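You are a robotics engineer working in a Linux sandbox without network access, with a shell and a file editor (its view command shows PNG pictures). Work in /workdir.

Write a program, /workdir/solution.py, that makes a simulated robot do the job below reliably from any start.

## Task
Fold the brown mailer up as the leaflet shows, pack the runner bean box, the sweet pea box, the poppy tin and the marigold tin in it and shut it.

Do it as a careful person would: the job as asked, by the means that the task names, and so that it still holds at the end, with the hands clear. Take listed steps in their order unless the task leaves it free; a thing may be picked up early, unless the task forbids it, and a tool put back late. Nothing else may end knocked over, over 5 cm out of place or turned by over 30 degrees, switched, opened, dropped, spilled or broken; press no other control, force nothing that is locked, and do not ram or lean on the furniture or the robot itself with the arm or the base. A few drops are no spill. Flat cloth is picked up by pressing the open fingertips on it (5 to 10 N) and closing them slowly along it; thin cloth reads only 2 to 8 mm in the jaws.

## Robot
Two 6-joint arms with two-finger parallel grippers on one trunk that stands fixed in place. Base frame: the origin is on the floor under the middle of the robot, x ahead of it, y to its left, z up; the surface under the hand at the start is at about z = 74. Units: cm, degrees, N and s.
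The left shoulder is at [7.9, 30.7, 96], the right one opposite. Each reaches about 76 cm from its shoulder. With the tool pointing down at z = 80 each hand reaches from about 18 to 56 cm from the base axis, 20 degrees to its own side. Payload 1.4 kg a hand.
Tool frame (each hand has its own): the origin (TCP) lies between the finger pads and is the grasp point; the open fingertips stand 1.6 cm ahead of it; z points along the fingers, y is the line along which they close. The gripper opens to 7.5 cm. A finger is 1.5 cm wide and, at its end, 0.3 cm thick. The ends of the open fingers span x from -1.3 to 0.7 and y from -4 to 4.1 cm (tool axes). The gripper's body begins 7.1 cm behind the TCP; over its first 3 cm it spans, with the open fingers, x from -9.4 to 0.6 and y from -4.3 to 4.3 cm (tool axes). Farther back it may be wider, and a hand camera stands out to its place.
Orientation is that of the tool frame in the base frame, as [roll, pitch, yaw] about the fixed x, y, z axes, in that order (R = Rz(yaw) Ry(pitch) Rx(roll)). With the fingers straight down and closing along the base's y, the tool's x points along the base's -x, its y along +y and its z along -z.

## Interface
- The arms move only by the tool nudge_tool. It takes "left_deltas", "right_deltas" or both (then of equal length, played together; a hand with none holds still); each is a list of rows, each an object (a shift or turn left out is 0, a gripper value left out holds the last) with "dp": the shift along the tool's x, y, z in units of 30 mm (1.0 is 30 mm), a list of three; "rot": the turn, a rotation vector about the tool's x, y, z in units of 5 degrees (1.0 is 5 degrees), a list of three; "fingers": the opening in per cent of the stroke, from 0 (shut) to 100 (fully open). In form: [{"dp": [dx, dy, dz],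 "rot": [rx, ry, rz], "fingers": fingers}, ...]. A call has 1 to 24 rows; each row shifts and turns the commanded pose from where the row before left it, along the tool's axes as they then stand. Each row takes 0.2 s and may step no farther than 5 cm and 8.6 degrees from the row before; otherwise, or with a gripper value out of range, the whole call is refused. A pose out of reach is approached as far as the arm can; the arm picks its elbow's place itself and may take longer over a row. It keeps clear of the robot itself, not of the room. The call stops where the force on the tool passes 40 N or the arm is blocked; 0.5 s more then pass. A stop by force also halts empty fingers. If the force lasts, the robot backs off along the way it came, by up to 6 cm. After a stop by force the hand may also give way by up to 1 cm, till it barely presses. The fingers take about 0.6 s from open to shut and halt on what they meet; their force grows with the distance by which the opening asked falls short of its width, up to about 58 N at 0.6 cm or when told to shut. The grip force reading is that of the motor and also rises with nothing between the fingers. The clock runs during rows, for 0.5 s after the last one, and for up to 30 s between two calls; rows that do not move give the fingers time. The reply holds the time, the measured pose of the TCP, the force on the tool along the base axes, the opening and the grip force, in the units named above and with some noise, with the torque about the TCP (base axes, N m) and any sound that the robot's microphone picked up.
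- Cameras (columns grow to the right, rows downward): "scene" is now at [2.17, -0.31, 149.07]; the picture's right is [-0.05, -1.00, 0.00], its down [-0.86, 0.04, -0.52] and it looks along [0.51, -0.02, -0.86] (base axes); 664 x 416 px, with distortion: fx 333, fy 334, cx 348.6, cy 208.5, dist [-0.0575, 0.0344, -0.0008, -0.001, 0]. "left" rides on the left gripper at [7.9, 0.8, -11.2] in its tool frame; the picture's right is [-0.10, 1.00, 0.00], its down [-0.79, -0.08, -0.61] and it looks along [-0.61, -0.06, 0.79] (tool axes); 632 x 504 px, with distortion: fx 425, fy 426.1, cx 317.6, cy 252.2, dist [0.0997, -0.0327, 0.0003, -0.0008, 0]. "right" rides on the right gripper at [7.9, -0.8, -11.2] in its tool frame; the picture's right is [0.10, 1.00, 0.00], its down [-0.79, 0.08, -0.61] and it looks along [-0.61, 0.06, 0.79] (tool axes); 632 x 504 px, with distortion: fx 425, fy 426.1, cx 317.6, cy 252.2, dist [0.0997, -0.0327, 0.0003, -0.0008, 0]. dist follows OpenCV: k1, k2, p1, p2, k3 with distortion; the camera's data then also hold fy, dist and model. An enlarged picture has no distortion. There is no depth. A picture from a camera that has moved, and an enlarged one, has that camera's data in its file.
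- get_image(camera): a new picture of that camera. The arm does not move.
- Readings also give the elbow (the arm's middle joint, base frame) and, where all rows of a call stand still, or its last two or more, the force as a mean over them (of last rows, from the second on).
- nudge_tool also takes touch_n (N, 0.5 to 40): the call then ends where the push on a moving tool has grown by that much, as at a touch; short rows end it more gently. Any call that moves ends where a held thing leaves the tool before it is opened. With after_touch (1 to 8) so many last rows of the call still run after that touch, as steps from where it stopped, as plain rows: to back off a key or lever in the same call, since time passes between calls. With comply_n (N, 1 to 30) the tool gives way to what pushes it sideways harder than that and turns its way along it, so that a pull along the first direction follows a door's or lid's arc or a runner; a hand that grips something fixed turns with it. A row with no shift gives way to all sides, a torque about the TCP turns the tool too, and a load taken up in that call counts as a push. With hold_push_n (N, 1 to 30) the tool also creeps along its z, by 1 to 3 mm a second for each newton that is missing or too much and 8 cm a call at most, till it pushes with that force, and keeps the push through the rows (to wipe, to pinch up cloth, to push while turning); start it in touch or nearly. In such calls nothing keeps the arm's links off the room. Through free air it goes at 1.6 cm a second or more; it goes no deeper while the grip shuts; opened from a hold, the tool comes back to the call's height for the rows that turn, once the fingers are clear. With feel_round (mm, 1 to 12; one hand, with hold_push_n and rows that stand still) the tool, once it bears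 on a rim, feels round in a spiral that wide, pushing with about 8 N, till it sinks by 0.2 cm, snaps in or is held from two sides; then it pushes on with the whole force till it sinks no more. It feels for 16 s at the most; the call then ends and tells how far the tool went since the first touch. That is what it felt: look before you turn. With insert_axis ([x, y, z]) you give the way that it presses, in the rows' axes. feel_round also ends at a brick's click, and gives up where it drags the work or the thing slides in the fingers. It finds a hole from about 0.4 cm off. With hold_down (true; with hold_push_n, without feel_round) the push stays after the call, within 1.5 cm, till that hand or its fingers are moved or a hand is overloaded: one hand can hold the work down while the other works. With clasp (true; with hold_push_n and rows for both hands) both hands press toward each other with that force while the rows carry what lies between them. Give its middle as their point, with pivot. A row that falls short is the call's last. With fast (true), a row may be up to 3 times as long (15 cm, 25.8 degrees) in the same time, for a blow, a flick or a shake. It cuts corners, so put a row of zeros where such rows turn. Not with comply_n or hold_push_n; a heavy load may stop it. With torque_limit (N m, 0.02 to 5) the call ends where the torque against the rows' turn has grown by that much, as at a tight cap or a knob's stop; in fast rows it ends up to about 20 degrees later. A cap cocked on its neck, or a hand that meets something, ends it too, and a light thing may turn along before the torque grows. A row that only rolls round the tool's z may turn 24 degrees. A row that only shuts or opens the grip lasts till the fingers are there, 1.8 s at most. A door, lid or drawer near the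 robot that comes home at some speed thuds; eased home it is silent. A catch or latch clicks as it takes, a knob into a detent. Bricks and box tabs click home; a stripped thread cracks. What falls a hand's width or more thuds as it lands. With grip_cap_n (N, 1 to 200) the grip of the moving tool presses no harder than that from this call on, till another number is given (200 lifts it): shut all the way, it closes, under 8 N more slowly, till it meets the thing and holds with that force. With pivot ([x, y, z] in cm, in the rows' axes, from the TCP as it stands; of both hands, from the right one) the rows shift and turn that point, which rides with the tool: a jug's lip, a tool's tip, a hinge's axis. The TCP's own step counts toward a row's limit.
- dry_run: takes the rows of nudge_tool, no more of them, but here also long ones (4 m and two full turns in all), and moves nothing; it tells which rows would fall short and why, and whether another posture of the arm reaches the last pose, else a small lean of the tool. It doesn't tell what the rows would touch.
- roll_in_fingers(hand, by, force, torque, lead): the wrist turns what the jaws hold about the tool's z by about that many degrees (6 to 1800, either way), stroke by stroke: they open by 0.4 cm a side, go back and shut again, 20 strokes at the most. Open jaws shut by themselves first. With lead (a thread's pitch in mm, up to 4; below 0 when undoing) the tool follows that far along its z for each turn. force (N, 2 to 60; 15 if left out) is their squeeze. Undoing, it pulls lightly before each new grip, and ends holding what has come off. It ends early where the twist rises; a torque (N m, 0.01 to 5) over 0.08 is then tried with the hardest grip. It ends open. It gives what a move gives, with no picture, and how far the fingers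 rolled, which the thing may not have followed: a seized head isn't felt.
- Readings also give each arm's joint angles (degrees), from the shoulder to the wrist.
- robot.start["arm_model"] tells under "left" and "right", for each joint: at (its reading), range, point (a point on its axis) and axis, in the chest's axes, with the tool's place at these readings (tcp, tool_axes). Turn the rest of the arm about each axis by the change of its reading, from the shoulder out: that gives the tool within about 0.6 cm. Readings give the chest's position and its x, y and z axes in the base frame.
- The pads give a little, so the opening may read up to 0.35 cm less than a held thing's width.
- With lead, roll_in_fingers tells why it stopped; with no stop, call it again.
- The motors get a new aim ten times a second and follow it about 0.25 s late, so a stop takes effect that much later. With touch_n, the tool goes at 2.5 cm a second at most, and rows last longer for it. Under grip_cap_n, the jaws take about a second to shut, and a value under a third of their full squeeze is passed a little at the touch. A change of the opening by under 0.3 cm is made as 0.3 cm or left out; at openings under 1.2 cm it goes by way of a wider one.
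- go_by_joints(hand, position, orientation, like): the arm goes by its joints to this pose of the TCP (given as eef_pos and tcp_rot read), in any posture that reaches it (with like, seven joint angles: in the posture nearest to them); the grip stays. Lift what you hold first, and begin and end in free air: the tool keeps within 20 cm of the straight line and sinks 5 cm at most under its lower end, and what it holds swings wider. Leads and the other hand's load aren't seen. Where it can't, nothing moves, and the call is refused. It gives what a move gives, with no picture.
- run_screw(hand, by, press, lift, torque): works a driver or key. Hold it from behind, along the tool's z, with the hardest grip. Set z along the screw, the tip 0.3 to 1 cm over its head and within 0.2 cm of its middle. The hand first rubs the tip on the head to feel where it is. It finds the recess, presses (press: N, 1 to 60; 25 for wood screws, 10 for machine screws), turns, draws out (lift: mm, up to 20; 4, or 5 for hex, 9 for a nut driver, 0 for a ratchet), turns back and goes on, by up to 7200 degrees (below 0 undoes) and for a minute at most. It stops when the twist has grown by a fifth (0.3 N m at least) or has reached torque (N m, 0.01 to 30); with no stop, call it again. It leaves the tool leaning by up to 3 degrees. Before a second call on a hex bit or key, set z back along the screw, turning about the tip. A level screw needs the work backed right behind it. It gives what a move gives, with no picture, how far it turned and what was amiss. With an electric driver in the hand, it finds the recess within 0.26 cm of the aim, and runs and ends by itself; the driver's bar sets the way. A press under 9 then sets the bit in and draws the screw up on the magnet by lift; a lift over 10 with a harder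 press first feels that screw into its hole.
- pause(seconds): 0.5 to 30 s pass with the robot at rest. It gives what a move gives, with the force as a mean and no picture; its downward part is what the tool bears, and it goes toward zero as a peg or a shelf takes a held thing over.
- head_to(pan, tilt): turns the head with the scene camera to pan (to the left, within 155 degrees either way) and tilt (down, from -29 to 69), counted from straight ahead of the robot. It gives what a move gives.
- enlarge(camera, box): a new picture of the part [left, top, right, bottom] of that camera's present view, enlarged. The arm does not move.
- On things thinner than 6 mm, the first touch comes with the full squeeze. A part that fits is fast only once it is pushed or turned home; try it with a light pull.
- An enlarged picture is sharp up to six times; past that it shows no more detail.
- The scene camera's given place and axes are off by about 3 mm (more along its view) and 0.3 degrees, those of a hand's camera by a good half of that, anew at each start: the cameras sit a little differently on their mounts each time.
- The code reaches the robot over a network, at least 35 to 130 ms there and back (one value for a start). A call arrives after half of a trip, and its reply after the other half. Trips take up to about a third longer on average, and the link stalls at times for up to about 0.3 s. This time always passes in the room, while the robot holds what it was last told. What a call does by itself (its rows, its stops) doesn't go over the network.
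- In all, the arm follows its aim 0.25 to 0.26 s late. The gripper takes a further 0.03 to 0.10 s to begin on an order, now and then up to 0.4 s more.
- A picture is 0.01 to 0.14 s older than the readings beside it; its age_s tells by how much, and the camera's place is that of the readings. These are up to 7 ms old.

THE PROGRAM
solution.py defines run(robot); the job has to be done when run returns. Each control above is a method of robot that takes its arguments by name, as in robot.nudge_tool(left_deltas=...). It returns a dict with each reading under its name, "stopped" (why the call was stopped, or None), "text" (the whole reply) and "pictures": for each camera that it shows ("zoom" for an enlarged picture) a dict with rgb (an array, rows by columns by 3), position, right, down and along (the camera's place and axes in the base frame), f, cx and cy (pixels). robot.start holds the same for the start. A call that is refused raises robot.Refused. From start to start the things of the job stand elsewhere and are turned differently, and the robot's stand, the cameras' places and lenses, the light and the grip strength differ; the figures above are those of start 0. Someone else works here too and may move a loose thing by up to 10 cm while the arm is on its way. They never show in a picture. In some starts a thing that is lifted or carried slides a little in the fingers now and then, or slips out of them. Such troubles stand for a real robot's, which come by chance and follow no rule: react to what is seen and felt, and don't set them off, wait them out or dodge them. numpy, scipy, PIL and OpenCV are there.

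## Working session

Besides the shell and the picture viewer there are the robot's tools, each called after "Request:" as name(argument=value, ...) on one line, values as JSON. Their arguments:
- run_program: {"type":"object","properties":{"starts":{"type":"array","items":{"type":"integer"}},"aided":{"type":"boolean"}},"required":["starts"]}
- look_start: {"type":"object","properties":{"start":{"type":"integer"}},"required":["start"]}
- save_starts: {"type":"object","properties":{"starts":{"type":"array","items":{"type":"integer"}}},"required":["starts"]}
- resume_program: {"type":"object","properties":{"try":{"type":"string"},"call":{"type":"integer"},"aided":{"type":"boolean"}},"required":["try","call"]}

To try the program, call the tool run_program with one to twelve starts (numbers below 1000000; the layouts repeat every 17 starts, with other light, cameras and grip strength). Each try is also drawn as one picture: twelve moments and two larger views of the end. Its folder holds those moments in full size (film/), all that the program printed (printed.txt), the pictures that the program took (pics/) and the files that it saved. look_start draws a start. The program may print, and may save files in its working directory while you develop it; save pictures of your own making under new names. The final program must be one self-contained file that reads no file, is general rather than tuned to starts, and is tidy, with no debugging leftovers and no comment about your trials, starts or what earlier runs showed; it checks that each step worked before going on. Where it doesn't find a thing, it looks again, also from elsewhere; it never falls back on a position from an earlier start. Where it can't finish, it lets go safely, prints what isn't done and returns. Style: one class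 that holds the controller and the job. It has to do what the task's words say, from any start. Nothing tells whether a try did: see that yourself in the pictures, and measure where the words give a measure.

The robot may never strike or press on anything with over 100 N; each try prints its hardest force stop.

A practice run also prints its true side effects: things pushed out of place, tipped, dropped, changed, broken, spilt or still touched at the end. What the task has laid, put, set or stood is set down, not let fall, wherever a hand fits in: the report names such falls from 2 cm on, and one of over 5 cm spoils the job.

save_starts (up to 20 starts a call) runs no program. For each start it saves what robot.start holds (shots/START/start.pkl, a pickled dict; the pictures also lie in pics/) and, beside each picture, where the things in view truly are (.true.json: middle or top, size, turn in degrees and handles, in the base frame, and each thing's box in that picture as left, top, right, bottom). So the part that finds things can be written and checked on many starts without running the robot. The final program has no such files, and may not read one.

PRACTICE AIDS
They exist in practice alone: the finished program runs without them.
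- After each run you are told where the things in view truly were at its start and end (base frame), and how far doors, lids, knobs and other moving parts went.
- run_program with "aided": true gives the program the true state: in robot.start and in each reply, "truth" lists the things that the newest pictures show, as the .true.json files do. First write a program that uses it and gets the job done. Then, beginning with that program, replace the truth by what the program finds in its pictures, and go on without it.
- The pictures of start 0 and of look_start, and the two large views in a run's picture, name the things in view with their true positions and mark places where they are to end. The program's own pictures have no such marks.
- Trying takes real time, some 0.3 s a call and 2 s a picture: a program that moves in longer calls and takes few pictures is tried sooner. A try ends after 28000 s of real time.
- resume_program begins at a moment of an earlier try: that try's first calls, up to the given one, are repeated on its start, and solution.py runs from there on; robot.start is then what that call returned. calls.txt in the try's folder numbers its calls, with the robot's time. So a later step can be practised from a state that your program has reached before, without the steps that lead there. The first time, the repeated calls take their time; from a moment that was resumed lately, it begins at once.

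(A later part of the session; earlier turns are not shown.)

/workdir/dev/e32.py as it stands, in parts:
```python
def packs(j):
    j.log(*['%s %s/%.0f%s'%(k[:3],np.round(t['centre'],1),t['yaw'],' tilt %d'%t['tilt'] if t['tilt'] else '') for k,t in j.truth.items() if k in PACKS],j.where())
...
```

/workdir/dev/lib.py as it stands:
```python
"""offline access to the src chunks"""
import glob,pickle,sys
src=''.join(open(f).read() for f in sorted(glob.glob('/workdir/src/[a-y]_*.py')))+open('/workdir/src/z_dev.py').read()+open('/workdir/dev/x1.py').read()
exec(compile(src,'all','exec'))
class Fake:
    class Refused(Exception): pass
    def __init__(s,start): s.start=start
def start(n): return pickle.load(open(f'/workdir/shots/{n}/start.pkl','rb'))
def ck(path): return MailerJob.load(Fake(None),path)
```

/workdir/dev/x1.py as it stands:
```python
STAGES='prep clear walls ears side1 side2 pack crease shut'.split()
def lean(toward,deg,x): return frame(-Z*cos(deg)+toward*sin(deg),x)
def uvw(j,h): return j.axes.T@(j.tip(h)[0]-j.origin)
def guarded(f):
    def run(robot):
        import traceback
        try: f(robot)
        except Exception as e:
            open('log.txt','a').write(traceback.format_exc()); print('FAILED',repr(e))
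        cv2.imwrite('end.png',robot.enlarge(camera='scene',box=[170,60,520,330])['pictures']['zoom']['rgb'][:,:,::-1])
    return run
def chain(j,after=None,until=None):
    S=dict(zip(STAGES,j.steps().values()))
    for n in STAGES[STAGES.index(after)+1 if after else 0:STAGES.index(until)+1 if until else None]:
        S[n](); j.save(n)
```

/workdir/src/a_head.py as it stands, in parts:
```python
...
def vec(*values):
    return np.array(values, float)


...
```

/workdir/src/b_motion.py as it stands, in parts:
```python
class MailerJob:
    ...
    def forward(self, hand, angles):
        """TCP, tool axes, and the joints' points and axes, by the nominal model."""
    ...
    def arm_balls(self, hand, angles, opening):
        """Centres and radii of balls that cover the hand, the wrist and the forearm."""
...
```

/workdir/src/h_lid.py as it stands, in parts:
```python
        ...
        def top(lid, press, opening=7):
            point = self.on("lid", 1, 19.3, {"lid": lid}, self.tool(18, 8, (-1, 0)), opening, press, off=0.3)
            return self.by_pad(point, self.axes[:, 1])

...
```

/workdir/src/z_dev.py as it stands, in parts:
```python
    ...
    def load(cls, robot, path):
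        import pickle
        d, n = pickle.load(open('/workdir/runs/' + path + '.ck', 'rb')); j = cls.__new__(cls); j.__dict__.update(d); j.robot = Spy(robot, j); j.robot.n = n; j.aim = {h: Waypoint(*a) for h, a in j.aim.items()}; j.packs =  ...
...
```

```bash
cd /workdir; cat src/c_vision.py src/h_lid.py
```

```text
    # ----- Seeing the flat blank -----

    def scene(self, points=None, margin=3.0):
        """A picture from the head, enlarged round the given points."""
        shift, rotation = self.scene_fix

        def mended(picture):
            position, view = camera_pose(picture)
            return posed(picture, position + shift, rotation @ view)

        if points is None:
            self.overview = self.robot.get_image(camera="scene")["pictures"]["scene"]
            return mended(self.overview)
        corners = np.reshape(points, (-1, 1, 3)) + margin * np.vstack([np.eye(3), -np.eye(3)])
        pixels = project(mended(self.overview), corners.reshape(-1, 3))
        size = vec(*self.overview["rgb"].shape[1::-1])
        box = np.r_[np.clip(pixels.min(0), 0, size - 40), np.clip(pixels.max(0), 40, size)]
        reply = self.robot.enlarge(camera="scene", box=[int(b) for b in box])
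        return mended(reply["pictures"]["zoom"])

    def hand_view(self, hand):
        picture = self.robot.get_image(camera=hand)["pictures"][hand]
        return posed(picture, *self.true_camera(hand, *self.true_pose(hand, self.joints(hand))))

    @staticmethod
    def colours(picture):
        """Masks of the card and of the table, and every pixel's hue without the colour cast."""
        logs = np.log(cv2.GaussianBlur(picture["rgb"].astype(np.float32), (0, 0), 0.8) + 4)
        hue = logs[..., :2] - logs[..., 1:]
        some, centre = hue[::4, ::4].reshape(-1, 2), TABLE_HUE
        for radius in (0.12, 0.09, 0.06, 0.05):
            near = np.linalg.norm(some - centre, axis=1) < radius
            if near.sum() > 100:
                centre = some[near].mean(0)
        hue = hue - 0.8 * (centre - TABLE_HUE)
        table = np.linalg.norm(hue - TABLE_HUE, axis=2) < 0.11
        card = np.all((hue > (0.06, 0.14)) & (hue < (0.33, 0.5)), axis=2)
        return card, table, hue

    def match_blank(self, picture, origin, axes, reach, turns, scale):
        """The blank's pose, near the given one, that best fits the picture's colours."""
        card, table, _ = self.colours(picture)
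        half, span = int(30 * scale), int((30 + reach) * scale)
        middle = vec(0, 7, 0)
        grid = np.arange(-span, span + 1) / scale
        plane = np.dstack([*np.meshgrid(grid, grid), np.full((len(grid),) * 2, CARD)])
        seen = sample(card * 1.0 - table, project(picture, origin + (plane + middle) @ axes.T))
        found = []
        for angle in turns:
            shape = np.zeros((2 * half + 1,) * 2, np.uint8)
            corners = (OUTLINE - middle[:2]) @ turn(Z, angle)[:2, :2].T * scale + half
            cv2.fillPoly(shape, [np.round(corners * 8).astype(np.int32)], 1, shift=3)
            pattern = 2.0 * shape - cv2.dilate(shape, np.ones((int(4 * scale) + 1,) * 2, np.uint8))
            fit = cv2.matchTemplate(seen, pattern.astype(np.float32), cv2.TM_CCORR)
            _, score, _, place = cv2.minMaxLoc(fit)
            found.append((score, angle, (vec(*place) - (span - half)) / scale))
        _, angle, shift = max(found, key=lambda f: f[0])
        turned = axes @ turn(Z, angle)
        return origin + axes @ (middle + np.r_[shift, 0]) - turned @ middle, turned

    @staticmethod
    def find_edges(picture, layers, points, normals, reach):
        """Look across each expected edge for the step from card to table."""
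        red, card, table = layers
        pixels = project(picture, points)
        tangent = project(picture, points + 0.05 * np.cross(Z, normals)) - pixels
        across = tangent[:, ::-1] * (1, -1) / (np.linalg.norm(tangent, axis=1)[:, None] + 1e-9)
        outward = project(picture, points + 0.05 * normals) - pixels
        across *= np.sign(np.sum(across * outward, axis=1))[:, None]
        steps = np.arange(-reach - 6, reach + 6.01, 0.5)
        lines = (pixels[:, None] + steps[:, None] * across[:, None]).transpose(2, 0, 1)[::-1]
        level = map_coordinates(red, lines, order=1, mode="nearest")
        on_card, on_table = (map_coordinates(mask, lines, order=0) for mask in (card, table))
        drop = np.pad(level[:, :-2] - level[:, 2:], ((0, 0), (1, 1)))
        k = np.arange(12, len(steps) - 12)
        score = drop[:, k] * (on_card[:, k - 5] & on_card[:, k - 9]
                              & (on_table[:, k + 5] | on_table[:, k + 8] | on_table[:, k + 12]))
        best, each = k[score.argmax(1)], np.arange(len(points))
        a, b, c = (drop[each, best + n] for n in (-1, 0, 1))
        offset = steps[best] + np.clip(0.25 * (a - c) / np.minimum(a - 2 * b + c, -1e-6), -0.5, 0.5)
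        good = (score.max(1) > 6) & in_view(picture, pixels, 6)
        return good, pixels + offset[:, None] * across, across

    def fit_view(self, picture, origin, axes):
        """The camera's pose if the blank lies at the given one, and that pose's weight matrix."""
        card, table, _ = self.colours(picture)
        layers = cv2.GaussianBlur(picture["rgb"][..., 0].astype(np.float32), (0, 0), 0.7), card, table
        rough, rough_axes = self.match_blank(picture, origin, axes, 4, range(-8, 9, 2), 3)
        position, view = camera_pose(picture)
        position = origin + axes @ rough_axes.T @ (position - rough)
        view = axes @ rough_axes.T @ view
        points, normals = map(np.vstack, zip(*[along_edges(p) for p in [OUTLINE] + SLOTS]))
        points, normals = origin + CARD * Z + points @ axes[:, :2].T, normals @ axes[:, :2].T

        def camera(x):
            return posed(picture, position + x[:3], turn(x[3:]) @ view)

        x = np.zeros(6)
        for reach in (25, 14, 7, 3, 2):
            good, edges, across = self.find_edges(camera(x), layers, points, normals, reach)
            if good.sum() < 60:
                return None
            fit = least_squares(
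                lambda x: np.r_[np.sum((project(camera(x), points[good]) - edges[good])
                                       * across[good], axis=1), 0.1 * x],
                x, loss="cauchy", f_scale=max(reach / 5, 0.5))
            x = fit.x
        if np.mean(np.abs(fit.fun[:-6]) < 1) < 0.85:
            return None
        return camera_pose(camera(x)), fit.jac.T @ fit.jac

    def find_blank(self):
        """Locate the flat blank from the head; its known size also trues that camera."""
        for _ in range(3):
            origin, axes = self.match_blank(self.scene(), vec(36, 0, TABLE), np.eye(3), 32,
                                            range(0, 360, 6), 1)
            picture = self.scene(origin + OUTLINE @ axes[:, :2].T, 2)
            origin, axes = self.match_blank(picture, origin, axes, 3, range(-6, 7), 3)
            fitted = self.fit_view(picture, origin, axes)
            if fitted is None:
                continue
            (position, view), _ = fitted
            given, given_view = camera_pose(picture)
            twist = turn(Z, turn_of(given_view @ view.T)[2])
            self.axes = twist @ axes
            self.origin = np.r_[(given + twist @ (origin - position))[:2], TABLE]
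            if not self.scene_fix[0].any():
                self.scene_fix = (position - given)[2] * Z, twist @ view @ given_view.T
            self.seen = self.state()
            return
        raise Unfinished("the flat mailer was not found")

    # ----- Seeing the mailer as it is folded -----

    def state(self, **changes):
        return State(self.origin, self.axes, {**self.angles, **changes})

    def evidence(self, picture):
        """For each pixel: above 0 where it speaks for card, below 0 where it speaks against it."""
        def covered(polygon):
            rim = along_edges(polygon, 0.5)[0]
            pixels = project(picture, np.c_[rim, np.full(len(rim), TABLE)])
            mask = np.zeros(picture["rgb"].shape[:2], np.uint8)
            return cv2.fillConvexPoly(mask, cv2.convexHull(pixels.astype(np.int32)), 1)

        (card, table, _), leaflet = self.colours(picture), covered(self.leaflet)
        against = np.where(table | leaflet, -1, -0.3)
        return (np.where(card, 1 - 0.7 * leaflet, against) * covered(self.top)).astype(np.float32)

    def refine(self, likeness, guess, expected, sizes):
        """The best state near a guess, and its score. A panel whose expected angles differ may be at any."""
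        loose = np.ptp(expected, axis=0) > 10
        least, most = np.transpose([(-9, 9), (-9, 9), (-30, 30)] + [FOLD_RANGE[name.split()[-1]] for name in PANELS])
        u, v, yaw, *rest = np.eye(len(least))
        bend = dict(zip(PANELS, rest))
        for hand in self.locked:
            for name in locked_side(hand):
                bend[name] *= 0
        bend["floor"] *= guess.angles["floor"] > 0
        ways = [0.1 * u, 0.1 * v, 0.4 * yaw, 0.4 * yaw + 0.1 * u, *bend.values(), bend["floor"] + bend["back"],
                bend["back"] - 1.5 * bend["lid"], bend["lid"] - 3 * bend["flap"],
                0.1 * v - 0.5 * bend["back"] + bend["front"],
                *(bend[hand + " outer"] - 2 * bend[hand + " top"] for hand in HANDS)]

        def state(x):
            return State(guess.origin + guess.axes[:, :2] @ x[:2], guess.axes @ turn(Z, x[2]),
                         dict(zip(PANELS, x[3:])))

        def rated(x):
            x = np.clip(x, least, most)
            doubt = np.hypot(3, np.abs(x[3:] - expected).min(0) / 3) - 3
            return likeness(state(x)) - np.where(loose, np.minimum(doubt, 2), doubt).sum(), x

        def along(way, steps):
            tried = [rated(best[1] + step * way) for step in steps if way.any()]
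            return max([best] + tried, key=lambda found: found[0])

        best = rated(np.r_[0.0, 0, 0, [guess.angles[name] for name in PANELS]])
        for way in (v, u, 3 * yaw, v, u) if sizes[0] > 4 else ():
            best = along(way, np.arange(-3.2, 3.3, 0.4))
        for size in sizes:
            for _ in range(5):
                before = best
                for way in ways:
                    best = along(way, (-size, size))
                if best is before:
                    break
                best = along(best[1] - before[1], (0.5, 1, 2))
            for way, free in zip(rest, loose) if size in (8, 2, 1) else ():
                best = along(way, np.arange(-28 + size, 125, 4) - best[1] @ way if free else (-6, -4, 4, 6))
        return best[0], state(best[1])

    def look(self, *outcomes):
        """Find the mailer's pose and angles: as believed, as last seen, or with one of these outcomes."""
        self.park()
        guesses = [self.state(), self.seen] + [self.state(**outcome) for outcome in outcomes]
        expected = np.array([[guess.angles[name] for name in PANELS] for guess in guesses])
        points = np.vstack([placed(panel_poses(guess), CORNERS) for guess in guesses])
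        rng = np.random.default_rng(0)
        for margin in (2.5, 10, 20):
            picture = self.scene(points, margin)
            evidence = self.evidence(picture)
            score = likeness(picture, evidence)
            if margin > 5:
                strays = [State(origin + np.r_[rng.normal(0, margin / 2, 2), 0],
                                axes @ turn(Z, rng.normal(0, 2 * margin)), angles)
                          for origin, axes, angles in guesses for _ in range(500)]
                guesses = guesses + sorted(strays, key=score)[-4:]
            fits = guesses
            for sizes, keep in (((8, 4), 2), ((2, 1, 0.5), 1)):
                rated = sorted((self.refine(score, fit, expected, sizes) for fit in fits), key=lambda fit: -fit[0])
                fits = [fit for _, fit in rated[:keep]]
            found = fits[0]
            shape = silhouette(picture, panel_poses(found))
            left_out = cv2.erode(np.uint8((evidence > 0.9) & (shape == 0)), np.ones((5, 5)))
            bare = cv2.erode(np.uint8(self.colours(picture)[1] & (shape == 1)), np.ones((5, 5)))
            misfit = (left_out.sum() + bare.sum() + 1) / (np.sum(shape * (evidence > 0)) + 1)
            self.dev_look(picture, guesses, None, found, misfit)
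            if misfit < 0.02:
                self.origin, self.axes, self.angles = found
                self.seen = self.state()
                return
        raise Unfinished("the mailer was lost from sight")

    # ----- Calibrating the arms on the blank -----

    def is_free(self, hand, tip, axes, guess=None, floor=TABLE + 4):
        """Joint angles if the pose is in easy reach and clear of the table and the robot's stand."""
        tcp = tip - axes @ TIP
        camera, heel = tcp + axes @ (9, 0, -11), tcp + axes @ (-9, 0, -7)
        if min(camera[2], heel[2]) < floor + 2 or min(camera[0], heel[0]) < 23:
            return None
        angles, margin = self.inverse(hand, tcp, axes, guess)
        return angles if margin > 7 else None

    def calibration_poses(self, hand, count):
        """Varied poses from which the hand's camera sees much of the blank's outline."""
        rng = np.random.default_rng(0)
        outline = self.origin + along_edges(OUTLINE, 1.0)[0] @ self.axes[:, :2].T
        poses = []
        for _ in range(3000):
            tip = vec(rng.uniform(30, 46), -SIDE[hand] * rng.uniform(-4, 26), rng.uniform(81, 87))
            axes = turn(np.r_[rng.uniform(-38, 38, 2), 0]) @ turn(Z, rng.uniform(-90, 90)) @ DOWN
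            camera = posed(self.lens[hand], *self.true_camera(hand, tip - axes @ TIP, axes))
            pixels = project(camera, outline)
            pixels = pixels[in_view(camera, pixels, 10) & (pixels[:, 1] < 300)]
            if len(pixels) > 55 and np.sqrt(np.linalg.eigvalsh(np.cov(pixels.T))[0]) > 55:
                angles = self.is_free(hand, tip, axes)
                if angles is not None and np.all(np.abs(angles[3:] - (15, 90, 0)) < (60, 55, 85)):
                    poses.append((angles, tip, axes))
            if len(poses) == 60:
                break
        chosen = poses[:1]
        while len(chosen) < min(count, len(poses)):
            chosen.append(max(poses, key=lambda p: min(np.linalg.norm(p[0] - c[0]) for c in chosen)))
        return [pose[1:] for pose in sorted(chosen, key=lambda p: p[0][5])]

    def fit_errors(self, hand, views):
        """Fit the arm's errors to views (joint angles, camera pose, weight). Gives the worst miss."""
        terms = []
        for angles, (position, view), weight in views:
            lever = np.eye(6)
            lever[:3, 3:] = np.radians(np.cross(np.eye(3), 16 * view[:, 2]).T)
            spread = lever @ np.linalg.inv(weight) @ lever.T + np.diag([0.05] * 3 + [0.1] * 3) ** 2
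            terms.append((angles, self.gravity_torques(hand, angles), position, view, lever,
                          np.linalg.inv(np.linalg.cholesky(spread))))

        def misses(errors):
            out = [(errors - ERROR_MEAN) / ERROR_SPREAD]
            for angles, torques, position, view, lever, whiten in terms:
                pose = self.true_pose(hand, angles, errors, torques)
                at, axes = self.true_camera(hand, *pose, errors)
                spin = np.degrees(cv2.Rodrigues(axes @ view.T)[0].ravel())
                out.append(whiten @ lever @ np.r_[at - position, spin])
            return np.concatenate(out)

        fit = least_squares(misses, self.errors[hand], x_scale=10 * ERROR_SPREAD, max_nfev=8)
        self.errors[hand] = fit.x
        self.aim[hand] = Waypoint(*self.tip(hand, self.command[hand]))
        return np.linalg.norm(fit.fun[len(ERROR_MEAN):].reshape(-1, 6), axis=1).max()

    def calibrate(self, hand):
        """Learn where the hand truly is, from its camera's views of the blank."""
        for count in (8, 10, 12):
            views = []
            for tip, axes in self.calibration_poses(hand, count):
                self.move({hand: [(tip, axes, 0), (tip, axes)]})
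                if fitted := self.fit_view(self.hand_view(hand), self.origin, self.axes):
                    views.append((self.joints(hand), *fitted))
            self.park()
            before = self.origin
            self.find_blank()
            unmoved = np.linalg.norm(self.origin - before) < 0.15
            self.log("calibration", hand, len(views), (self.origin - before).round(2))
            if unmoved and len(views) >= 6 and self.fit_errors(hand, views) < 7:
                return
        raise Unfinished(f"the {hand} hand's camera did not make out the mailer")


    # ----- Shutting -----

    def square_up(self):
        """Bring the locked mailer back: turn and centre it between the hands, or else shove it in or out."""
        place, askew = self.facing_place(), wrap(-90 - turn_of(self.axes)[2])
        clasp = abs(askew) > 6 or abs(place[1] - self.origin[1]) > 1.5
        wall = np.sign(self.origin[0] - place[0])

        def approach(side):
            if clasp:
                return [Waypoint(self.at(side * u, 0, 3), self.tool(-52 * side, 12, (side, 0)), 7.5,
                                 -push * side * self.axes[:, 0]) for u, push in ((14.3, 0), (10.8, 0), (10.8, 6))]
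            return [Waypoint(self.at(side * u, wall * v, 3), self.tool(-60 * side, -7 * wall, (side * (wall < 0), -1)), 0)
                    for u, v in ((16, 9.5), (8, 9.5), (8, 6.6))]

        self.go({hand: self.way_to(hand, *approach(side)[0][:3]) for hand, side in SIDE.items()})
        self.go({hand: approach(side)[1:] for hand, side in SIDE.items()}, step=1)
        self.st("clasped", *HANDS)
        self.axes = self.axes @ turn(Z, np.clip(askew, -25, 25))
        self.origin = np.where((not clasp, clasp, False), place, self.origin)
        self.go({hand: approach(side)[::-1] for hand, side in SIDE.items()}, step=1, swing=3)
        self.st("left", *HANDS)

    def astride(self, hand, panel, u, v, angles, lean, opening, back=0.0):
        """A waypoint with a finger on each face of a panel, the hand leaning out to its own side."""
        rotation, _ = folded({**self.angles, **angles})[panel]
        inward = Y if panel == "front" else -Y
        axes = self.axes @ rotation @ turn(Z, SIDE[hand] * lean * inward[1]) @ frame(inward, SIDE[hand] * X)
        point = self.on(panel, SIDE[hand] * u, v, angles, axes, opening, off=0)
        return point._replace(tip=point.tip - back * axes[:, 2])

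    def grip_card(self, hand, point, approach):
        """Come up to a panel from the given side and grip it."""
        self.go({hand: self.way_to(hand, point.tip + approach, point.axes, point.opening) + [point]})
        self.go({hand: [(None, None, 0)]})
        self.st("gripped %.2f" % self.gap(hand), hand)
        if not 0.1 < self.gap(hand) < 0.5:
            raise Interrupted("the card is not between the fingers")

    def hold_front(self, hand):
        """Grip the front wall above the packs, and press the mailer on the table by it."""
        self.grip_card(hand, self.astride(hand, "front", 4.7, -9.7, {}, 55, 3), 5 * Z)
        self.go({hand: [self.aim[hand]._replace(push=-9 * Z)]})

    def leave_front(self, hand):
        tip, axes = self.aim[hand][:2]
        self.go({hand: [(tip, axes, 0)] * 2 + [(tip, axes, 2.5)] * 3 + [(tip + 5 * Z, axes)]})

    def crease_wing(self, hand):
        """Bend a wing in as far as the fingers have room, then pinch it flat on the lid so that it stays square."""
        name = hand + " wing"

        def wing(angle, opening=0, back=0.0):
            return self.astride(hand, name, 11.7, 17.5, {name: angle}, 60, opening, back)

        def lid(u, opening, behind, push=0.0):
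            point = self.astride(hand, "lid", u, 17, {}, 63, opening)
            ahead = self.axes @ folded(self.angles)["lid"][0][:, 2]
            return point._replace(tip=point.tip + (opening / 2 - behind) * ahead,
                                  push=-push * SIDE[hand] * self.axes[:, 0])

        self.face_robot()
        first = self.angles[name]
        self.hold_front(OTHER[hand])
        if first < 55:
            self.grip_card(hand, wing(first, 5), -5 * wing(first).axes[:, 2])
            self.angles[name] = 62
            self.go({hand: [wing(angle) for angle in range(10, 116, 15) if angle > first]}, swing=7.6)
            self.st("twisted", *HANDS)
            self.robot.pause(seconds=12)
            self.go({hand: [wing(angle) for angle in (105, 90, 75, 61)]}, swing=7.6)
            self.go({hand: [wing(61, 3), wing(61, 3, 5), lid(14.5, 4.4, 1.5)]})
        else:
            self.go({hand: self.way_to(hand, *lid(14.5, 4.4, 1.5)[:3])})
        self.st("wing free", hand)
        self.angles[name] = 96
        self.go({hand: [lid(*stage) for stage in ((11, 4.4, 1.5, 1), (8.4, 4.4, 1.5, 4), (7.5, 3.7, 0.8, 4),
                                                  (5.8, 2.8, 0.6, 2), (5.6, 1.1, 0.35), (5.6, 1.1, 0.35))]}, step=0.8)
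        self.st("wing pinched %.2f" % self.gap(hand), *HANDS)
        self.robot.pause(seconds=14)
        self.go({hand: [lid(u, 3.4, 0.8) for u in (5.6, 9, 13)]}, step=1.5)
        self.leave_front(OTHER[hand])

    def crease_flap(self):
        """Bend the tuck flap in, but only so far that it will spring out against the front wall."""
        def flap(lid, angle, opening=0, back=0.0):
            return self.astride("right", "flap", 4, 24.3, {"lid": lid, "flap": angle}, 45, opening, back)

        self.face_robot()
        angle = self.angles["flap"]
        first = flap(self.angles["lid"], angle, 5)
        self.hold_front("left")
        self.grip_card("right", first, -5 * first.axes[:, 2])
        self.angles["flap"] = 48
        self.go({"right": [flap(-a / 8, a) for a in range(15, 91, 15) if a > angle]}, swing=6)
        self.st("twisted", *HANDS)
        self.robot.pause(seconds=14)
        self.go({"right": [flap(-4, 75), flap(0, 55), flap(0, 52, 3), flap(0, 52, 3, 8)]}, swing=6)
        self.leave_front("left")

    def tuck(self):
        """One hand stands behind the back wall; the other swings the lid down by its flap.

        While the front finger bends the flap in past the rim, the rear one keeps the lid from rising.
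        """
        def flap(lid, angle, opening=6.0, press=0.0, off=0.25):
            point = self.on("flap", 1.3, 25.8, {"lid": lid, "flap": angle}, self.tool(18, 27, (-1, 0)),
                            opening, press, off=off)
            return self.by_pad(point, -self.axes[:, 1])

        def top(lid, press, opening=7):
            point = self.on("lid", 1, 19.3, {"lid": lid}, self.tool(18, 8, (-1, 0)), opening, press, off=0.3)
            return self.by_pad(point, self.axes[:, 1])

        def stop(push=0.0, u=0.9, v=6.7):
            return Waypoint(self.at(u, v, 3.5), self.tool(-58, -7), 0, -push * self.axes[:, 1])

        self.face_robot()
        start, bent = self.angles["lid"], self.angles["flap"]
        self.go({"right": self.way_to("right", stop(u=16, v=7).tip + 5 * Z, stop().axes, 0)
                 + [stop(u=11, v=7.9), stop(v=7.9), stop()],
                 "left": self.way_to("left", *flap(start, bent, off=4)[:3]) + [flap(start, bent, off=1)]})
        self.st("ready", *HANDS)
        self.angles.update(lid=91, flap=88)
        for lid, angle, opening, press, push in ((10, 62, 6, 2, 0), (30, 72, 6, 2.5, 0), (44, 80, 5.8, 3.5, 0),
                                                 (50, 90, 4.3, 5, 2)):
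            if lid > start - 8:
                self.go({"left": [flap(lid, angle, opening, press)], "right": [stop(push)]}, step=1.2)
                self.st("lid %d %d" % (lid, angle), *HANDS)
        press = 6.0
        for lid in (54, 55, 56, 60, 65, 69):
            self.go({"left": [flap(lid, 112, 4.1, press)], "right": [stop(4)]}, step=1.2)
            self.st("lid %d %.1f lag %.1f" % (lid, press, self.lag("left") @ self.axes[:, 1]), "left")
            press = np.clip(press + 1.1 * (0.4 - self.lag("left") @ self.axes[:, 1]), 3, 8.5)
        self.go({"left": [top(72, 4, 4.2), top(74, 4)], "right": [stop(2), stop()]}, step=1)
        self.st("taken", *HANDS)
        self.go({"left": [top(90, force) for force in (4, 8, 14, 18)]}, step=1)
        self.st("pressed", "left")
        self.robot.pause(seconds=6)
        self.go({"left": [top(90, 0), top(50, 0)], "right": [stop(v=7.9), stop(u=11, v=7.9)]}, step=1.5)
```

```bash
cd /workdir; cat runs/088_start47/stops.txt | cut -c1-330 | grep -A22 "call 157" | head -60; grep -n "CHECKPOINT" runs/088_start47/log.txt; cat /tmp/a1.py; cat dev/sim.py
```

```text
call 157
time: 356.2
left_eef_pos: [50.59, 24.27, 78.35]
left_tcp_rot: [-131.4, 1.8, -179.1]
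left_ft_force: [0.3, -0.1, -0.2]
left_moment: [0.0, -0.02, -0.01]
left_finger_gap: 0.0
left_gripper_force: 42.6
left_joint angles: [-8.0, 67.2, 0.0, 58.4, 60.6, 41.6, -10.7]
left_elbow: [32.11, 33.7, 106.21]
right_eef_pos: [38.99, 1.25, 76.01]
right_tcp_rot: [148.0, 19.6, 173.4]
right_ft_force: [-0.8, 0.0, 0.2]
right_moment: [0.09, -0.05, 0.08]
right_finger_gap: 0.0
right_gripper_force: 43.0
right_joint angles: [35.7, 39.0, 0.0, 116.1, -10.5, 78.4, 40.4]
right_elbow: [21.11, -19.12, 116.49]
left joints allow a turn about the tool's z of: [110.0, -130.0]
the left forearm leant on something, up to 17 N
chest position: [0.01, -0.0, 96.01]
chest axes: [[1.0, 0.0, 0.0], [0.0, 1.0, 0.0], [0.0, 0.0, 1.0]]
head pan, tilt: [0.0, 62.1]
3:[50/44] CHECKPOINT prep 088_start47 call 44
16:[116/98] CHECKPOINT clear 088_start47 call 98
30:[274/139] CHECKPOINT walls 088_start47 call 139
51:[453/185] CHECKPOINT ears 088_start47 call 185
69:[550/227] CHECKPOINT side1 088_start47 call 227
85:[622/261] CHECKPOINT side2 088_start47 call 261
106:[737/329] CHECKPOINT pack 088_start47 call 329
123:[915/374] CHECKPOINT crease 088_start47 call 374
138:[950/392] CHECKPOINT shut 088_start47 call 392
exec(open('/workdir/dev/sim.py').read())
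for h in HANDS:
  for ang in (dict(front=85,back=82),dict(front=74,back=66,**{h+' front ear':40,h+' back ear':50})):
    j=ck('077_start23/walls'); j.angles.update(ang); j.st=lambda *a:None; j.lag=lambda h:np.zeros(3)
    print(' ',h,ang); audit(j,lambda:j.fold_ears(h),ignore=('ear',),lim=.8)
"""offline clearance checker"""
exec(open('/workdir/dev/lib.py').read())
from scipy.spatial import cKDTree, ConvexHull
def finger_pts(g):
    P=[]
    for z in np.arange(1.6,-7.1,-.4):
        x0=np.interp(-z,[-1.6,1,4,5,8],[-.8,-3,-6,-8.8,-8.8]); t=np.interp(-z,[-1.6,1,3,5,8],[.27,.85,1.5,2.4,2.4])
        for x in np.linspace(x0,.6,int((.6-x0)/.5)+2):
            for y in (0,t):
                P+= [(x,g/2+y,z),(x,-g/2-y,z)]
    return np.array(P)
def boxpts(lo,hi,d=.7):
    A=[np.linspace(a,b,int((b-a)/d)+2) for a,b in zip(lo,hi)]; G=np.stack(np.meshgrid(*A),-1).reshape(-1,3)
    return G[np.any((G==lo)|(G==hi),axis=1)]
BODY=np.vstack([boxpts(vec(-9.4,-4.3,-9.5),vec(.6,4.3,-7.1)),[(-4.4+2.9*cos(a),2.9*sin(a),z) for a in range(0,360,20) for z in np.arange(-17,-9,.8)],boxpts(vec(-9,-1.6,-11.5),vec(-7,1.6,-9))])
CAM=np.vstack([boxpts(vec(7.1,-2,-13.9),vec(10.3,2,-10.7)),boxpts(vec(-1.5,-.6,-13),vec(7.5,.6,-12))])
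def capsule(a,b,r):
    d=unit(b-a); e=unit(np.cross(d,vec(.3,.5,.8))); f=np.cross(d,e)
    return np.array([a+(b-a)*t+r*(e*cos(k)+f*sin(k)) for t in np.linspace(0,1,int(np.linalg.norm(b-a)/1.5)+2) for k in range(0,360,30)])
def hand_parts(j,h,w,g,guess=None):
    tcp=w[0]-w[1]@TIP; q,m=j.inverse(h,tcp,w[1],guess); _,_,pts,ax=j.forward(h,q)
    W=tcp+w[1]@vec(-4.4,0,-16.6); a5=unit(pts[4]-W)
    parts={'finger':tcp+finger_pts(g)@w[1].T,'body':tcp+BODY@w[1].T,'cam':tcp+CAM@w[1].T,
      'wrist':np.vstack([capsule(W+a5*3,W+a5*9,3.3),capsule(pts[3],W,3.3)]),'fore':capsule(pts[2],pts[3],4)}
    return parts,q,m
def panel_dist(j,angles,P):
    out={}; L=(P-j.origin)@j.axes
    for n,(R,t) in folded(angles).items():
        p=(L-t)@R; C=PANELS[n].corners; a=C; b=np.roll(C,-1,0); e=b-a
        rel=p[:,None,:2]-a; s=np.clip((rel*e).sum(-1)/(e*e).sum(-1),0,1); d=np.linalg.norm(rel-s[...,None]*e,axis=-1).min(1)
        ins=(e[:,0]*rel[...,1]-e[:,1]*rel[...,0]>=0).all(1); d[ins]=0
        dist=np.hypot(d,p[:,2]).min()-.14
        near=ins&(np.abs(p[:,2])<3)
        if dist<.2 and near.any() and p[near,2].min()<0<p[near,2].max(): dist=-min(-p[near,2].min(),p[near,2].max())-.14
        out[n]=dist
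    return out
def short(n): return ''.join(w[0] for w in n.split()) if ' ' in n else n
def check(j,ways,angles,tag='',lim=1.0,quiet=False):
    """ways: {hand:(tip,R,gap)}"""
    msg=[]; allp={}
    for h,w in ways.items():
        parts,q,m=hand_parts(j,h,w,w[2] or 0); allp[h]=np.vstack(list(parts.values()))
        s='%s q%s m%.0f'%(h[0],q.round().astype(int),m)
        for k,P in parts.items():
            s+=''.join(' %s/%s %.1f'%(k,short(n),d) for n,d in panel_dist(j,angles,P).items() if d<lim)
            if k!='finger' and P[:,2].min()<TABLE+lim: s+=' %s/table %.1f'%(k,P[:,2].min()-TABLE)
            dp=np.hypot(np.maximum(P[:,0]-15.4,0),np.maximum(np.abs(P[:,2]-85)-5.5,0)).min()
            if dp<2.5: s+=' %s/plate %.1f'%(k,dp)
        msg.append(s)
    if len(allp)==2: msg.append('hands %.1f'%cKDTree(allp['left']).query(allp['right'])[0].min())
    if not quiet: print(tag,' | '.join(msg))
def draw(j,ways,angles,eye=(-1,-.6,.6),s=11,size=520):
    a=-unit(vec(*eye)); r=unit(np.cross(a,Z+1e-3*X)); d=np.cross(a,r); c=j.at(0,0,8); items=[]
    im=np.full((size,size,3),255,np.uint8); px=lambda P:(np.c_[(P-c)@r,(P-c)@d]*s+size/2).astype(np.int32)
    for n,(R,t) in folded(angles).items():
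        P=j.origin+(PANELS[n].corners@R[:,:2].T+t)@j.axes.T; sh=.55+.45*abs((j.axes@R[:,2])@unit(vec(-.4,.3,.8)))
        items.append(((P.mean(0)-c)@a+(50 if P[:,2].max()<74.5 else 0),px(P),(int(110*sh),int(170*sh),int(215*sh))))
    for h,w in ways.items():
        parts,q,m=hand_parts(j,h,w,w[2] or 0); y=(parts['finger']-w[0])@w[1][:,1]; n=len(y)
        for P in (parts['finger'][0::2],parts['finger'][1::2],parts['body'][:len(boxpts(vec(-9.4,-4.3,-9.5),vec(.6,4.3,-7.1)))],parts['body'][-200:],parts['cam'][:120],parts['cam'][-60:],parts['wrist'],parts['fore']):
            items.append(((P.mean(0)-c)@a,cv2.convexHull(px(P))[:,0],(150,110,110) if h=='left' else (110,150,110)))
    for _,p,col in sorted(items,key=lambda i:-i[0]):
        o=im.copy(); cv2.fillPoly(o,[p],col); im=cv2.addWeighted(o,.8,im,.2,0); cv2.polylines(im,[p],True,(0,0,0),1)
    return im
def sheet(ims,cols=3):
    while len(ims)%cols: ims.append(ims[0]*0)
    cv2.imwrite('/workdir/pics/a.png',np.vstack([np.hstack(ims[i:i+cols]) for i in range(0,len(ims),cols)]))
def job(x,y,yaw):
    j=MailerJob(Fake(start(0))); j.origin=vec(x,y,TABLE); j.axes=turn(Z,yaw); return j
def audit(j,fn,ignore=(),lim=.6,skip=()):
    """run fn with moves only checked: prints worst clearance per go call"""
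    import types,inspect
    class R:
        def __getattr__(s,k): return lambda **kw: j.reply
    j.robot=R(); j.st=lambda *a,**k:None; j.snap=j.st; j.log=j.st; j.save=j.st
    Q={}; seen={}
    def move(ways,step=4.0,swing=8.0,**o):
        line=[f.lineno for f in inspect.stack() if f.function not in('move','go')][0]
        rows=j.rows_through(ways,max(step,2.5),swing); worst={}
        def note(k,v,i):
            if k not in worst or v<worst[k][0]: worst[k]=(v,i)
        n=len(next(iter(rows.values())))
        for i in range(n):
            P={}
            for h in HANDS:
                if h in rows:
                    r=rows[h][i]; j.aim[h]=r if r.opening is not None else r._replace(opening=j.aim[h].opening)
                    (tcp,ax),q=j.order_for(h,r.tip,r.axes,np.zeros(3),Q.get(h,vec(0,40,90,30,90,0))); Q[h]=q; j.command[h]=(tcp,ax)
                r=j.aim[h]; ax=j.command[h][1]
                parts,q,m=hand_parts(j,h,(r.tip,ax),r.opening or 0,Q.get(h)); P[h]=np.vstack(list(parts.values()))
                if h not in rows: continue
                if m<5: note(h[0]+' margin',m,i)
                if q[2]<45: note(h[0]+' elbow',q[2],i)
                for k,p in parts.items():
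                    for nme,d in panel_dist(j,j.angles,p).items():
                        if d<lim and not(k=='finger' and any(g in nme for g in ignore)) and not any(g in nme for g in skip): note('%s %s/%s'%(h[0],k,short(nme)),d,i)
                    if p[:,2].min()<TABLE+(lim if k!='finger' else -.2): note('%s %s/table'%(h[0],k),p[:,2].min()-TABLE,i)
                    dp=np.hypot(np.maximum(p[:,0]-15.4,0),np.maximum(np.abs(p[:,2]-85)-5.5,0)).min()
                    if dp<3: note('%s %s/plate'%(h[0],k),dp,i)
            d=cKDTree(P['left']).query(P['right'],distance_upper_bound=7)[0].min()
            if d<6: note("hands",d,i) #',d,i)
        worst={k:v for k,v in worst.items() if v[0]<seen.get(k,99)-.3}; seen.update({k:v[0] for k,v in worst.items()})
        if worst: print('  >',src.split('\n')[line-1].strip()[:45],'|',', '.join('%s %.1f@%d/%d'%(k,v,i+1,n) for k,(v,i) in worst.items()))
        return True
    j.move=move; j.joints=lambda h,pose=None: j.inverse(h,*(pose or j.command[h]),Q.get(h))[0]
    for h in HANDS:
        if j.aim[h].opening is None: j.aim[h]=j.aim[h]._replace(opening=0)
    fn()
def layout(s):
    """job with the true layout of a start"""
    import json
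    st_=start(s); j=MailerJob(Fake(st_)); p=st_['pictures']['scene']
    T={t['name']:t for t in json.load(open(glob.glob(f'/workdir/shots/{s}/pics/*scene*.true.json')[0]))['things']}
    lf={0:77,1:78,2:68,3:67.5,4:67.5,5:74,6:78,7:73,8:73,9:68,10:67,11:83,12:62,13:57.5,14:73,15:67.5,16:72}
    x0=[27,28,18,9.5,18,24,28,23,23,18,17,33,12,8,23,18,22][s]; y0=[-62,-47,-67,-56,-52,-52,-62,-66,-63,-61,-52,-67,-51,-52,-68,-52,-52][s]
    rect=lambda a,b,c,d: np.array([(a,c),(b,c),(b,d),(a,d)],float)
    j.top=rect(max(x0,18.5),x0+70,y0,y0+119); j.leaflet=rect(x0+50,x0+67,y0+35,y0+84); j.middle=(y0+59.5)/2
    for k in PACKS:
        if k in T: j.packs[k]=Pack(vec(*T[k]['centre'][:2],TABLE),turn(Z,T[k]['yaw']),vec(*PACKS[k].size))
    if s==11: j.packs['runner bean box']=Pack(vec(73.7,17.8,TABLE),turn(Z,-89),vec(8.5,5.2,2))
    m=T['brown mailer']; j.origin=vec(*m['centre'][:2],TABLE); j.axes=turn(Z,m['yaw']); return j
```

```bash
cd /workdir; sed -n 30,52p runs/088_start47/log.txt | cut -c1-220; cat dev/lib.py | head -40; cat > /tmp/a2.py <<'E'
exec(open('/workdir/dev/sim.py').read())
j=ck('088_start47/walls'); print(j.origin, j.leaflet.min(0), j.leaflet.max(0), j.top.min(0), j.top.max(0), {k:p.foot for k,p in j.packs.items()})
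q=vec(-8.0, 67.2, 58.4, 60.6, 41.6, -10.7)
c,r=j.arm_balls('left',q,0); print(np.c_[c,r][-9:].round(1)); print(j.errors['left'][:6])
tcp,ax,pts,_=j.forward('left',q+j.errors['left'][:6]); print(pts)
E
python3 /tmp/a2.py
```

```text
[274/139] CHECKPOINT walls 088_start47 call 139
[282/140] pinned {lbe:-9 fw:76 bw:82} l(-2.7 -3.4 0.3) F(-5 -3 24) box -0.8 0.1 0.1/0
[286/141] behind {lbe:-9 fw:76 bw:82 rbe:-9} r(13.2 9.7 2.0) F(0 8 -3) box -0.8 0.1 0.1/0
[290/142] right back ear {lbe:-9 fw:76 bw:68 rbe:151} r(5.9 5.2 3.7) F(2 -3 2) box -1.1 0.4 0.1/2
[313/146] behind {lbe:-9 fw:76 bw:68 rbe:90} r(13.6 -9.4 2.4) F(0 1 1) box -1.0 0.4 0.1/2
[317/147] right front ear {lbe:-9 fw:72 bw:68 rfe:161 rbe:90} r(6.4 -4.0 2.9) F(1 0 1) box -1.0 0.4 0.1/2
[341/153] LOOK4 40.4 3.7/-88 front:72 back:68 lbe:-9 rfe:99 rbe:92 mis 0.000 | err 0.8 -0.2/0 
[352/156] pinned {fw:74 bw:68 rfe:101 rbe:90} r(2.9 -1.4 0.3) F(4 -1 19) box -0.8 0.2 0.1/-0
[356/157] !! ['the left forearm leant on something, up to 17 N', 'stopped in row 17 (left hand): the arm was blocked; the commanded pose is now the measured one']
[356/157] INTERRUPTED a move was cut short
[364/162] LOOK5 40.5 3.8/-88 front:73 back:68 lbe:-9 rfe:101 rbe:91 mis 0.000 | err 0.8 -0.1/0 
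[373/164] pinned {fw:75 bw:68 rfe:99 rbe:90} r(3.0 -1.5 0.2) F(5 -4 25) box -0.8 0.1 0.1/-0
[378/165] !! ['the left forearm leant on something, up to 11 N', 'stopped in row 20 (left hand): the arm was blocked; the commanded pose is now the measured one']
[378/165] INTERRUPTED a move was cut short
[386/170] LOOK6 40.5 3.9/-88 front:75 back:66 lbe:-10 rfe:101 rbe:91 rw:6 mis 0.000 | err 0.8 -0.2/0 
[395/172] pinned {fw:76 bw:68 rfe:98 rbe:90} r(3.0 -1.5 0.2) F(2 -3 23) box -0.8 0.2 0.1/-0
[400/173] behind {lbe:-9 fw:76 bw:68 rfe:98 rbe:90} l(-13.2 10.3 1.3) F(-0 3 0) box -0.8 0.2 0.1/-0
[403/174] left back ear {lbe:155 fw:76 bw:70 rfe:98 rbe:90} l(-6.2 5.2 3.3) F(-2 -3 2) box -0.7 0.4 0.1/-1
[425/178] behind {lbe:94 fw:76 bw:70 rfe:98 rbe:90} l(-13.8 -9.3 2.3) F(-1 -0 2) box -0.7 0.4 0.1/-2
[429/179] left front ear {lfe:169 lbe:94 fw:77 bw:70 rfe:97 rbe:90} l(-6.5 -4.2 3.0) F(-1 -1 0) box -0.7 0.4 0.1/-2
[453/185] LOOK7 40.8 4.0/-89 front:76 back:68 lfe:102 lbe:94 rfe:101 rbe:90 rw:6 mis 0.000 | err 0.7 -0.2/1 
[453/185] CHECKPOINT ears 088_start47 call 185
[466/188] pinned {lfe:102 lbe:94 fw:77 bw:70 rfe:97 rbe:90} l(0.1 -1.9 -0.1) F(-6 -2 24) box -0.8 0.2 0.1/-1
"""offline access to the src chunks"""
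import glob,pickle,sys
src=''.join(open(f).read() for f in sorted(glob.glob('/workdir/src/[a-y]_*.py')))+open('/workdir/src/z_dev.py').read()+open('/workdir/dev/x1.py').read()
exec(compile(src,'all','exec'))
class Fake:
    class Refused(Exception): pass
    def __init__(s,start): s.start=start
def start(n): return pickle.load(open(f'/workdir/shots/{n}/start.pkl','rb'))
def ck(path): return MailerJob.load(Fake(None),path)
[40.11  3.65 74.  ] [57.5 -3.5] [79.5 48. ] [ 18.  -52.5] [83. 67.] {'runner bean box': array([42.44, 43.59, 74.  ]), 'sweet pea box': array([33.95, 54.28, 74.  ]), 'poppy tin': array([ 52.04, -43.57,  74.  ]), 'marigold tin': array([ 37.94, -43.26,  74.  ])}
[[ 54.6  33.7  86.6   3.6]
 [ 54.4  36.7  89.1   3.6]
 [ 46.4  33.4  86.5   1.5]
 [ 41.4  33.2  86.5   2.6]
 [ 60.6  37.8  88.5   4. ]
 [ 57.9  37.4  92.6   4.2]
 [ 55.2  37.   96.6   4.2]
 [ 50.6  36.4  98.5   4.2]
 [ 46.   35.7 100.4   4.2]]
[-0.11  0.21  0.13  0.29 -1.34  1.36]
[[  6.01  30.    91.92]
 [  7.99  30.28  96.01]
 [ 32.12  33.72 106.15]
 [ 55.25  37.01  96.62]
 [ 58.26  37.45  88.81]
 [ 54.49  34.19  87.01]]
```

```bash
cd /workdir; ls runs/088_start47/film | head -20; ls runs/088_start47/ | head -50
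```

```text
00_0s.png
01_25s.png
02_57s.png
03_94s.png
04_135s.png
05_222s.png
06_286s.png
07_418s.png
08_581s.png
09_717s.png
10_840s.png
11_953s.png
calls.txt
clear.ck
crease.ck
ears.ck
end.png
film
film.png
log.txt
pack.ck
pics
prep.ck
printed.txt
shut.ck
side1.ck
side2.ck
solution.py
stops.txt
view01.pkl
view02.pkl
view03.pkl
view04.pkl
view05.pkl
view06.pkl
view07.pkl
view08.pkl
view09.pkl
view10.pkl
view11.pkl
view12.pkl
view13.pkl
view14.pkl
view15.pkl
view16.pkl
view17.pkl
view18.pkl
view19.pkl
walls.ck
```

View /workdir/runs/088_start47/film/07_418s.png

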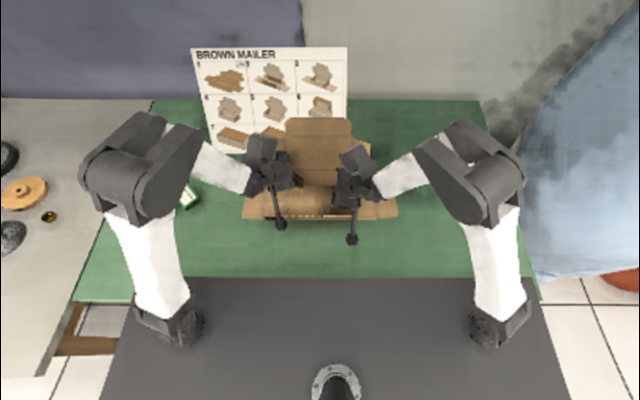

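```bash
cd /workdir; cat > /tmp/a2.py <<'E'
exec(open('/workdir/dev/sim.py').read())
import glob
for p in sorted(glob.glob('runs/088_start*/walls.ck'))+sorted(glob.glob('runs/07[78]_start*/walls.ck')):
    try: j=ck(p[5:-3])
    except Exception as e: print(p,e); continue
    c=cv2.approxPolyDP(j.leaflet.astype(np.float32)[:,None],1.5,True)[:,0]
    print(p[5:16], int(p.split('start')[1].split('/')[0])%17, c.round(1).tolist(), j.top.min(0), j.origin[:2])
E
python3 /tmp/a2.py; grep -i -m3 leaflet shots/13/pics/*scene*.true.json | head; python3 - <<'E'
import json,glob
T=json.load(open(glob.glob('/workdir/shots/13/pics/*scene*.true.json')[0]))
print([t['name'] for t in T['things']], T.keys())
E
```

```text
088_start34 0 [[93.5, 21.0], [76.5, 18.0], [77.5, -24.0], [92.5, -27.0]] [ 27. -62.] [40.64 -1.49]
088_start35 1 [[95.0, 37.5], [78.5, 33.0], [78.5, -9.0], [95.0, -10.5]] [ 28.  -47.5] [40.25  5.75]
088_start36 2 [[63.5, 16.0], [65.0, -25.5], [83.5, -30.0], [83.5, 19.5]] [ 18.5 -67. ] [40.5  -3.88]
088_start41 7 [[73.0, 14.5], [72.5, -28.0], [89.5, -32.0], [89.5, 16.5]] [ 22.5 -67. ] [40.3  -3.48]
088_start43 9 [[68.0, 9.0], [62.0, -32.5], [85.0, -42.0], [85.0, 9.5]] [ 18.5 -62.5] [40.3  -1.23]
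088_start44 10 [[89.5, 40.5], [72.0, 35.0], [71.5, -7.0], [89.5, -8.0]] [ 22.5 -52. ] [40.28  4.02]
088_start46 12 [[95.0, -8.0], [94.5, 42.5], [71.0, 33.5], [73.5, -6.5]] [ 28.  -52.5] [40.45  3.47]
088_start47 13 [[79.5, 48.0], [58.0, 39.0], [59.0, -3.0], [79.5, -3.5]] [ 18.  -52.5] [40.11  3.65]
077_start17 0 [[95.0, 21.5], [77.0, 18.5], [78.0, -23.5], [93.5, -27.0]] [ 27.  -62.5] [39.5 -1.4]
077_start20 3 [[85.0, 26.5], [68.5, 23.0], [68.0, -18.5], [85.0, -22.0]] [ 18. -58.] [40.45  0.8 ]
077_start21 4 [[85.0, 32.0], [68.0, 27.5], [68.5, -14.5], [85.0, -16.5]] [ 18.  -52.5] [40.45  3.83]
077_start22 5 [[89.0, 27.0], [71.0, 23.5], [72.0, -18.5], [89.0, -21.5]] [ 22.  -51.5] [40.35  4.05]
077_start23 6 [[96.0, 21.0], [79.5, 18.0], [79.0, -24.0], [96.0, -27.5]] [ 28. -63.] [40.38 -1.32]
077_start25 8 [[89.5, 27.5], [66.0, 21.5], [71.0, -20.5], [89.5, -23.0]] [ 22. -63.] [40.4  -1.45]
078_start10 10 [[89.0, 40.0], [72.0, 34.5], [71.0, -7.0], [89.0, -8.5]] [ 22.5 -52. ] [40.5  3.8]
078_start11 11 [[83.0, 13.0], [83.0, -28.5], [99.5, -33.0], [100.0, 15.0]] [ 32. -67.] [40.2  -3.55]
078_start12 12 [[95.5, 44.5], [71.5, 36.0], [74.0, -6.0], [95.5, -6.5]] [ 27.5 -51.5] [40.3   4.33]
078_start14 14 [[74.5, 13.5], [73.5, -29.0], [90.0, -33.5], [90.0, 15.0]] [ 23.  -67.5] [40.5  -3.48]
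078_start15 15 [[84.5, 36.5], [67.5, 31.0], [67.5, -10.5], [84.5, -12.0]] [ 18.  -52.5] [40.35  3.65]
078_start16 16 [[90.0, 33.5], [72.5, 29.5], [70.5, -12.5], [90.0, -15.5]] [ 22.5 -52. ] [40.35  3.8 ]
078_start17 0 [[95.0, 21.5], [77.0, 18.5], [78.0, -23.5], [93.5, -27.0]] [ 27.  -62.5] [39.9 -1.4]
['brown mailer', 'runner bean box', 'brown mailer inside', 'sweet pea box', 'poppy tin', 'marigold tin', 'brown mailer right back ear', 'brown mailer right outer wall', 'brown mailer right lid wing', 'brown mailer right wall top', 'brown mailer right inner wall', 'brown mailer back wall', 'brown mailer left front ear', 'brown mailer lid', 'brown mailer left outer wall', 'brown mailer left wall top'] dict_keys(['time_s', 'things'])
```

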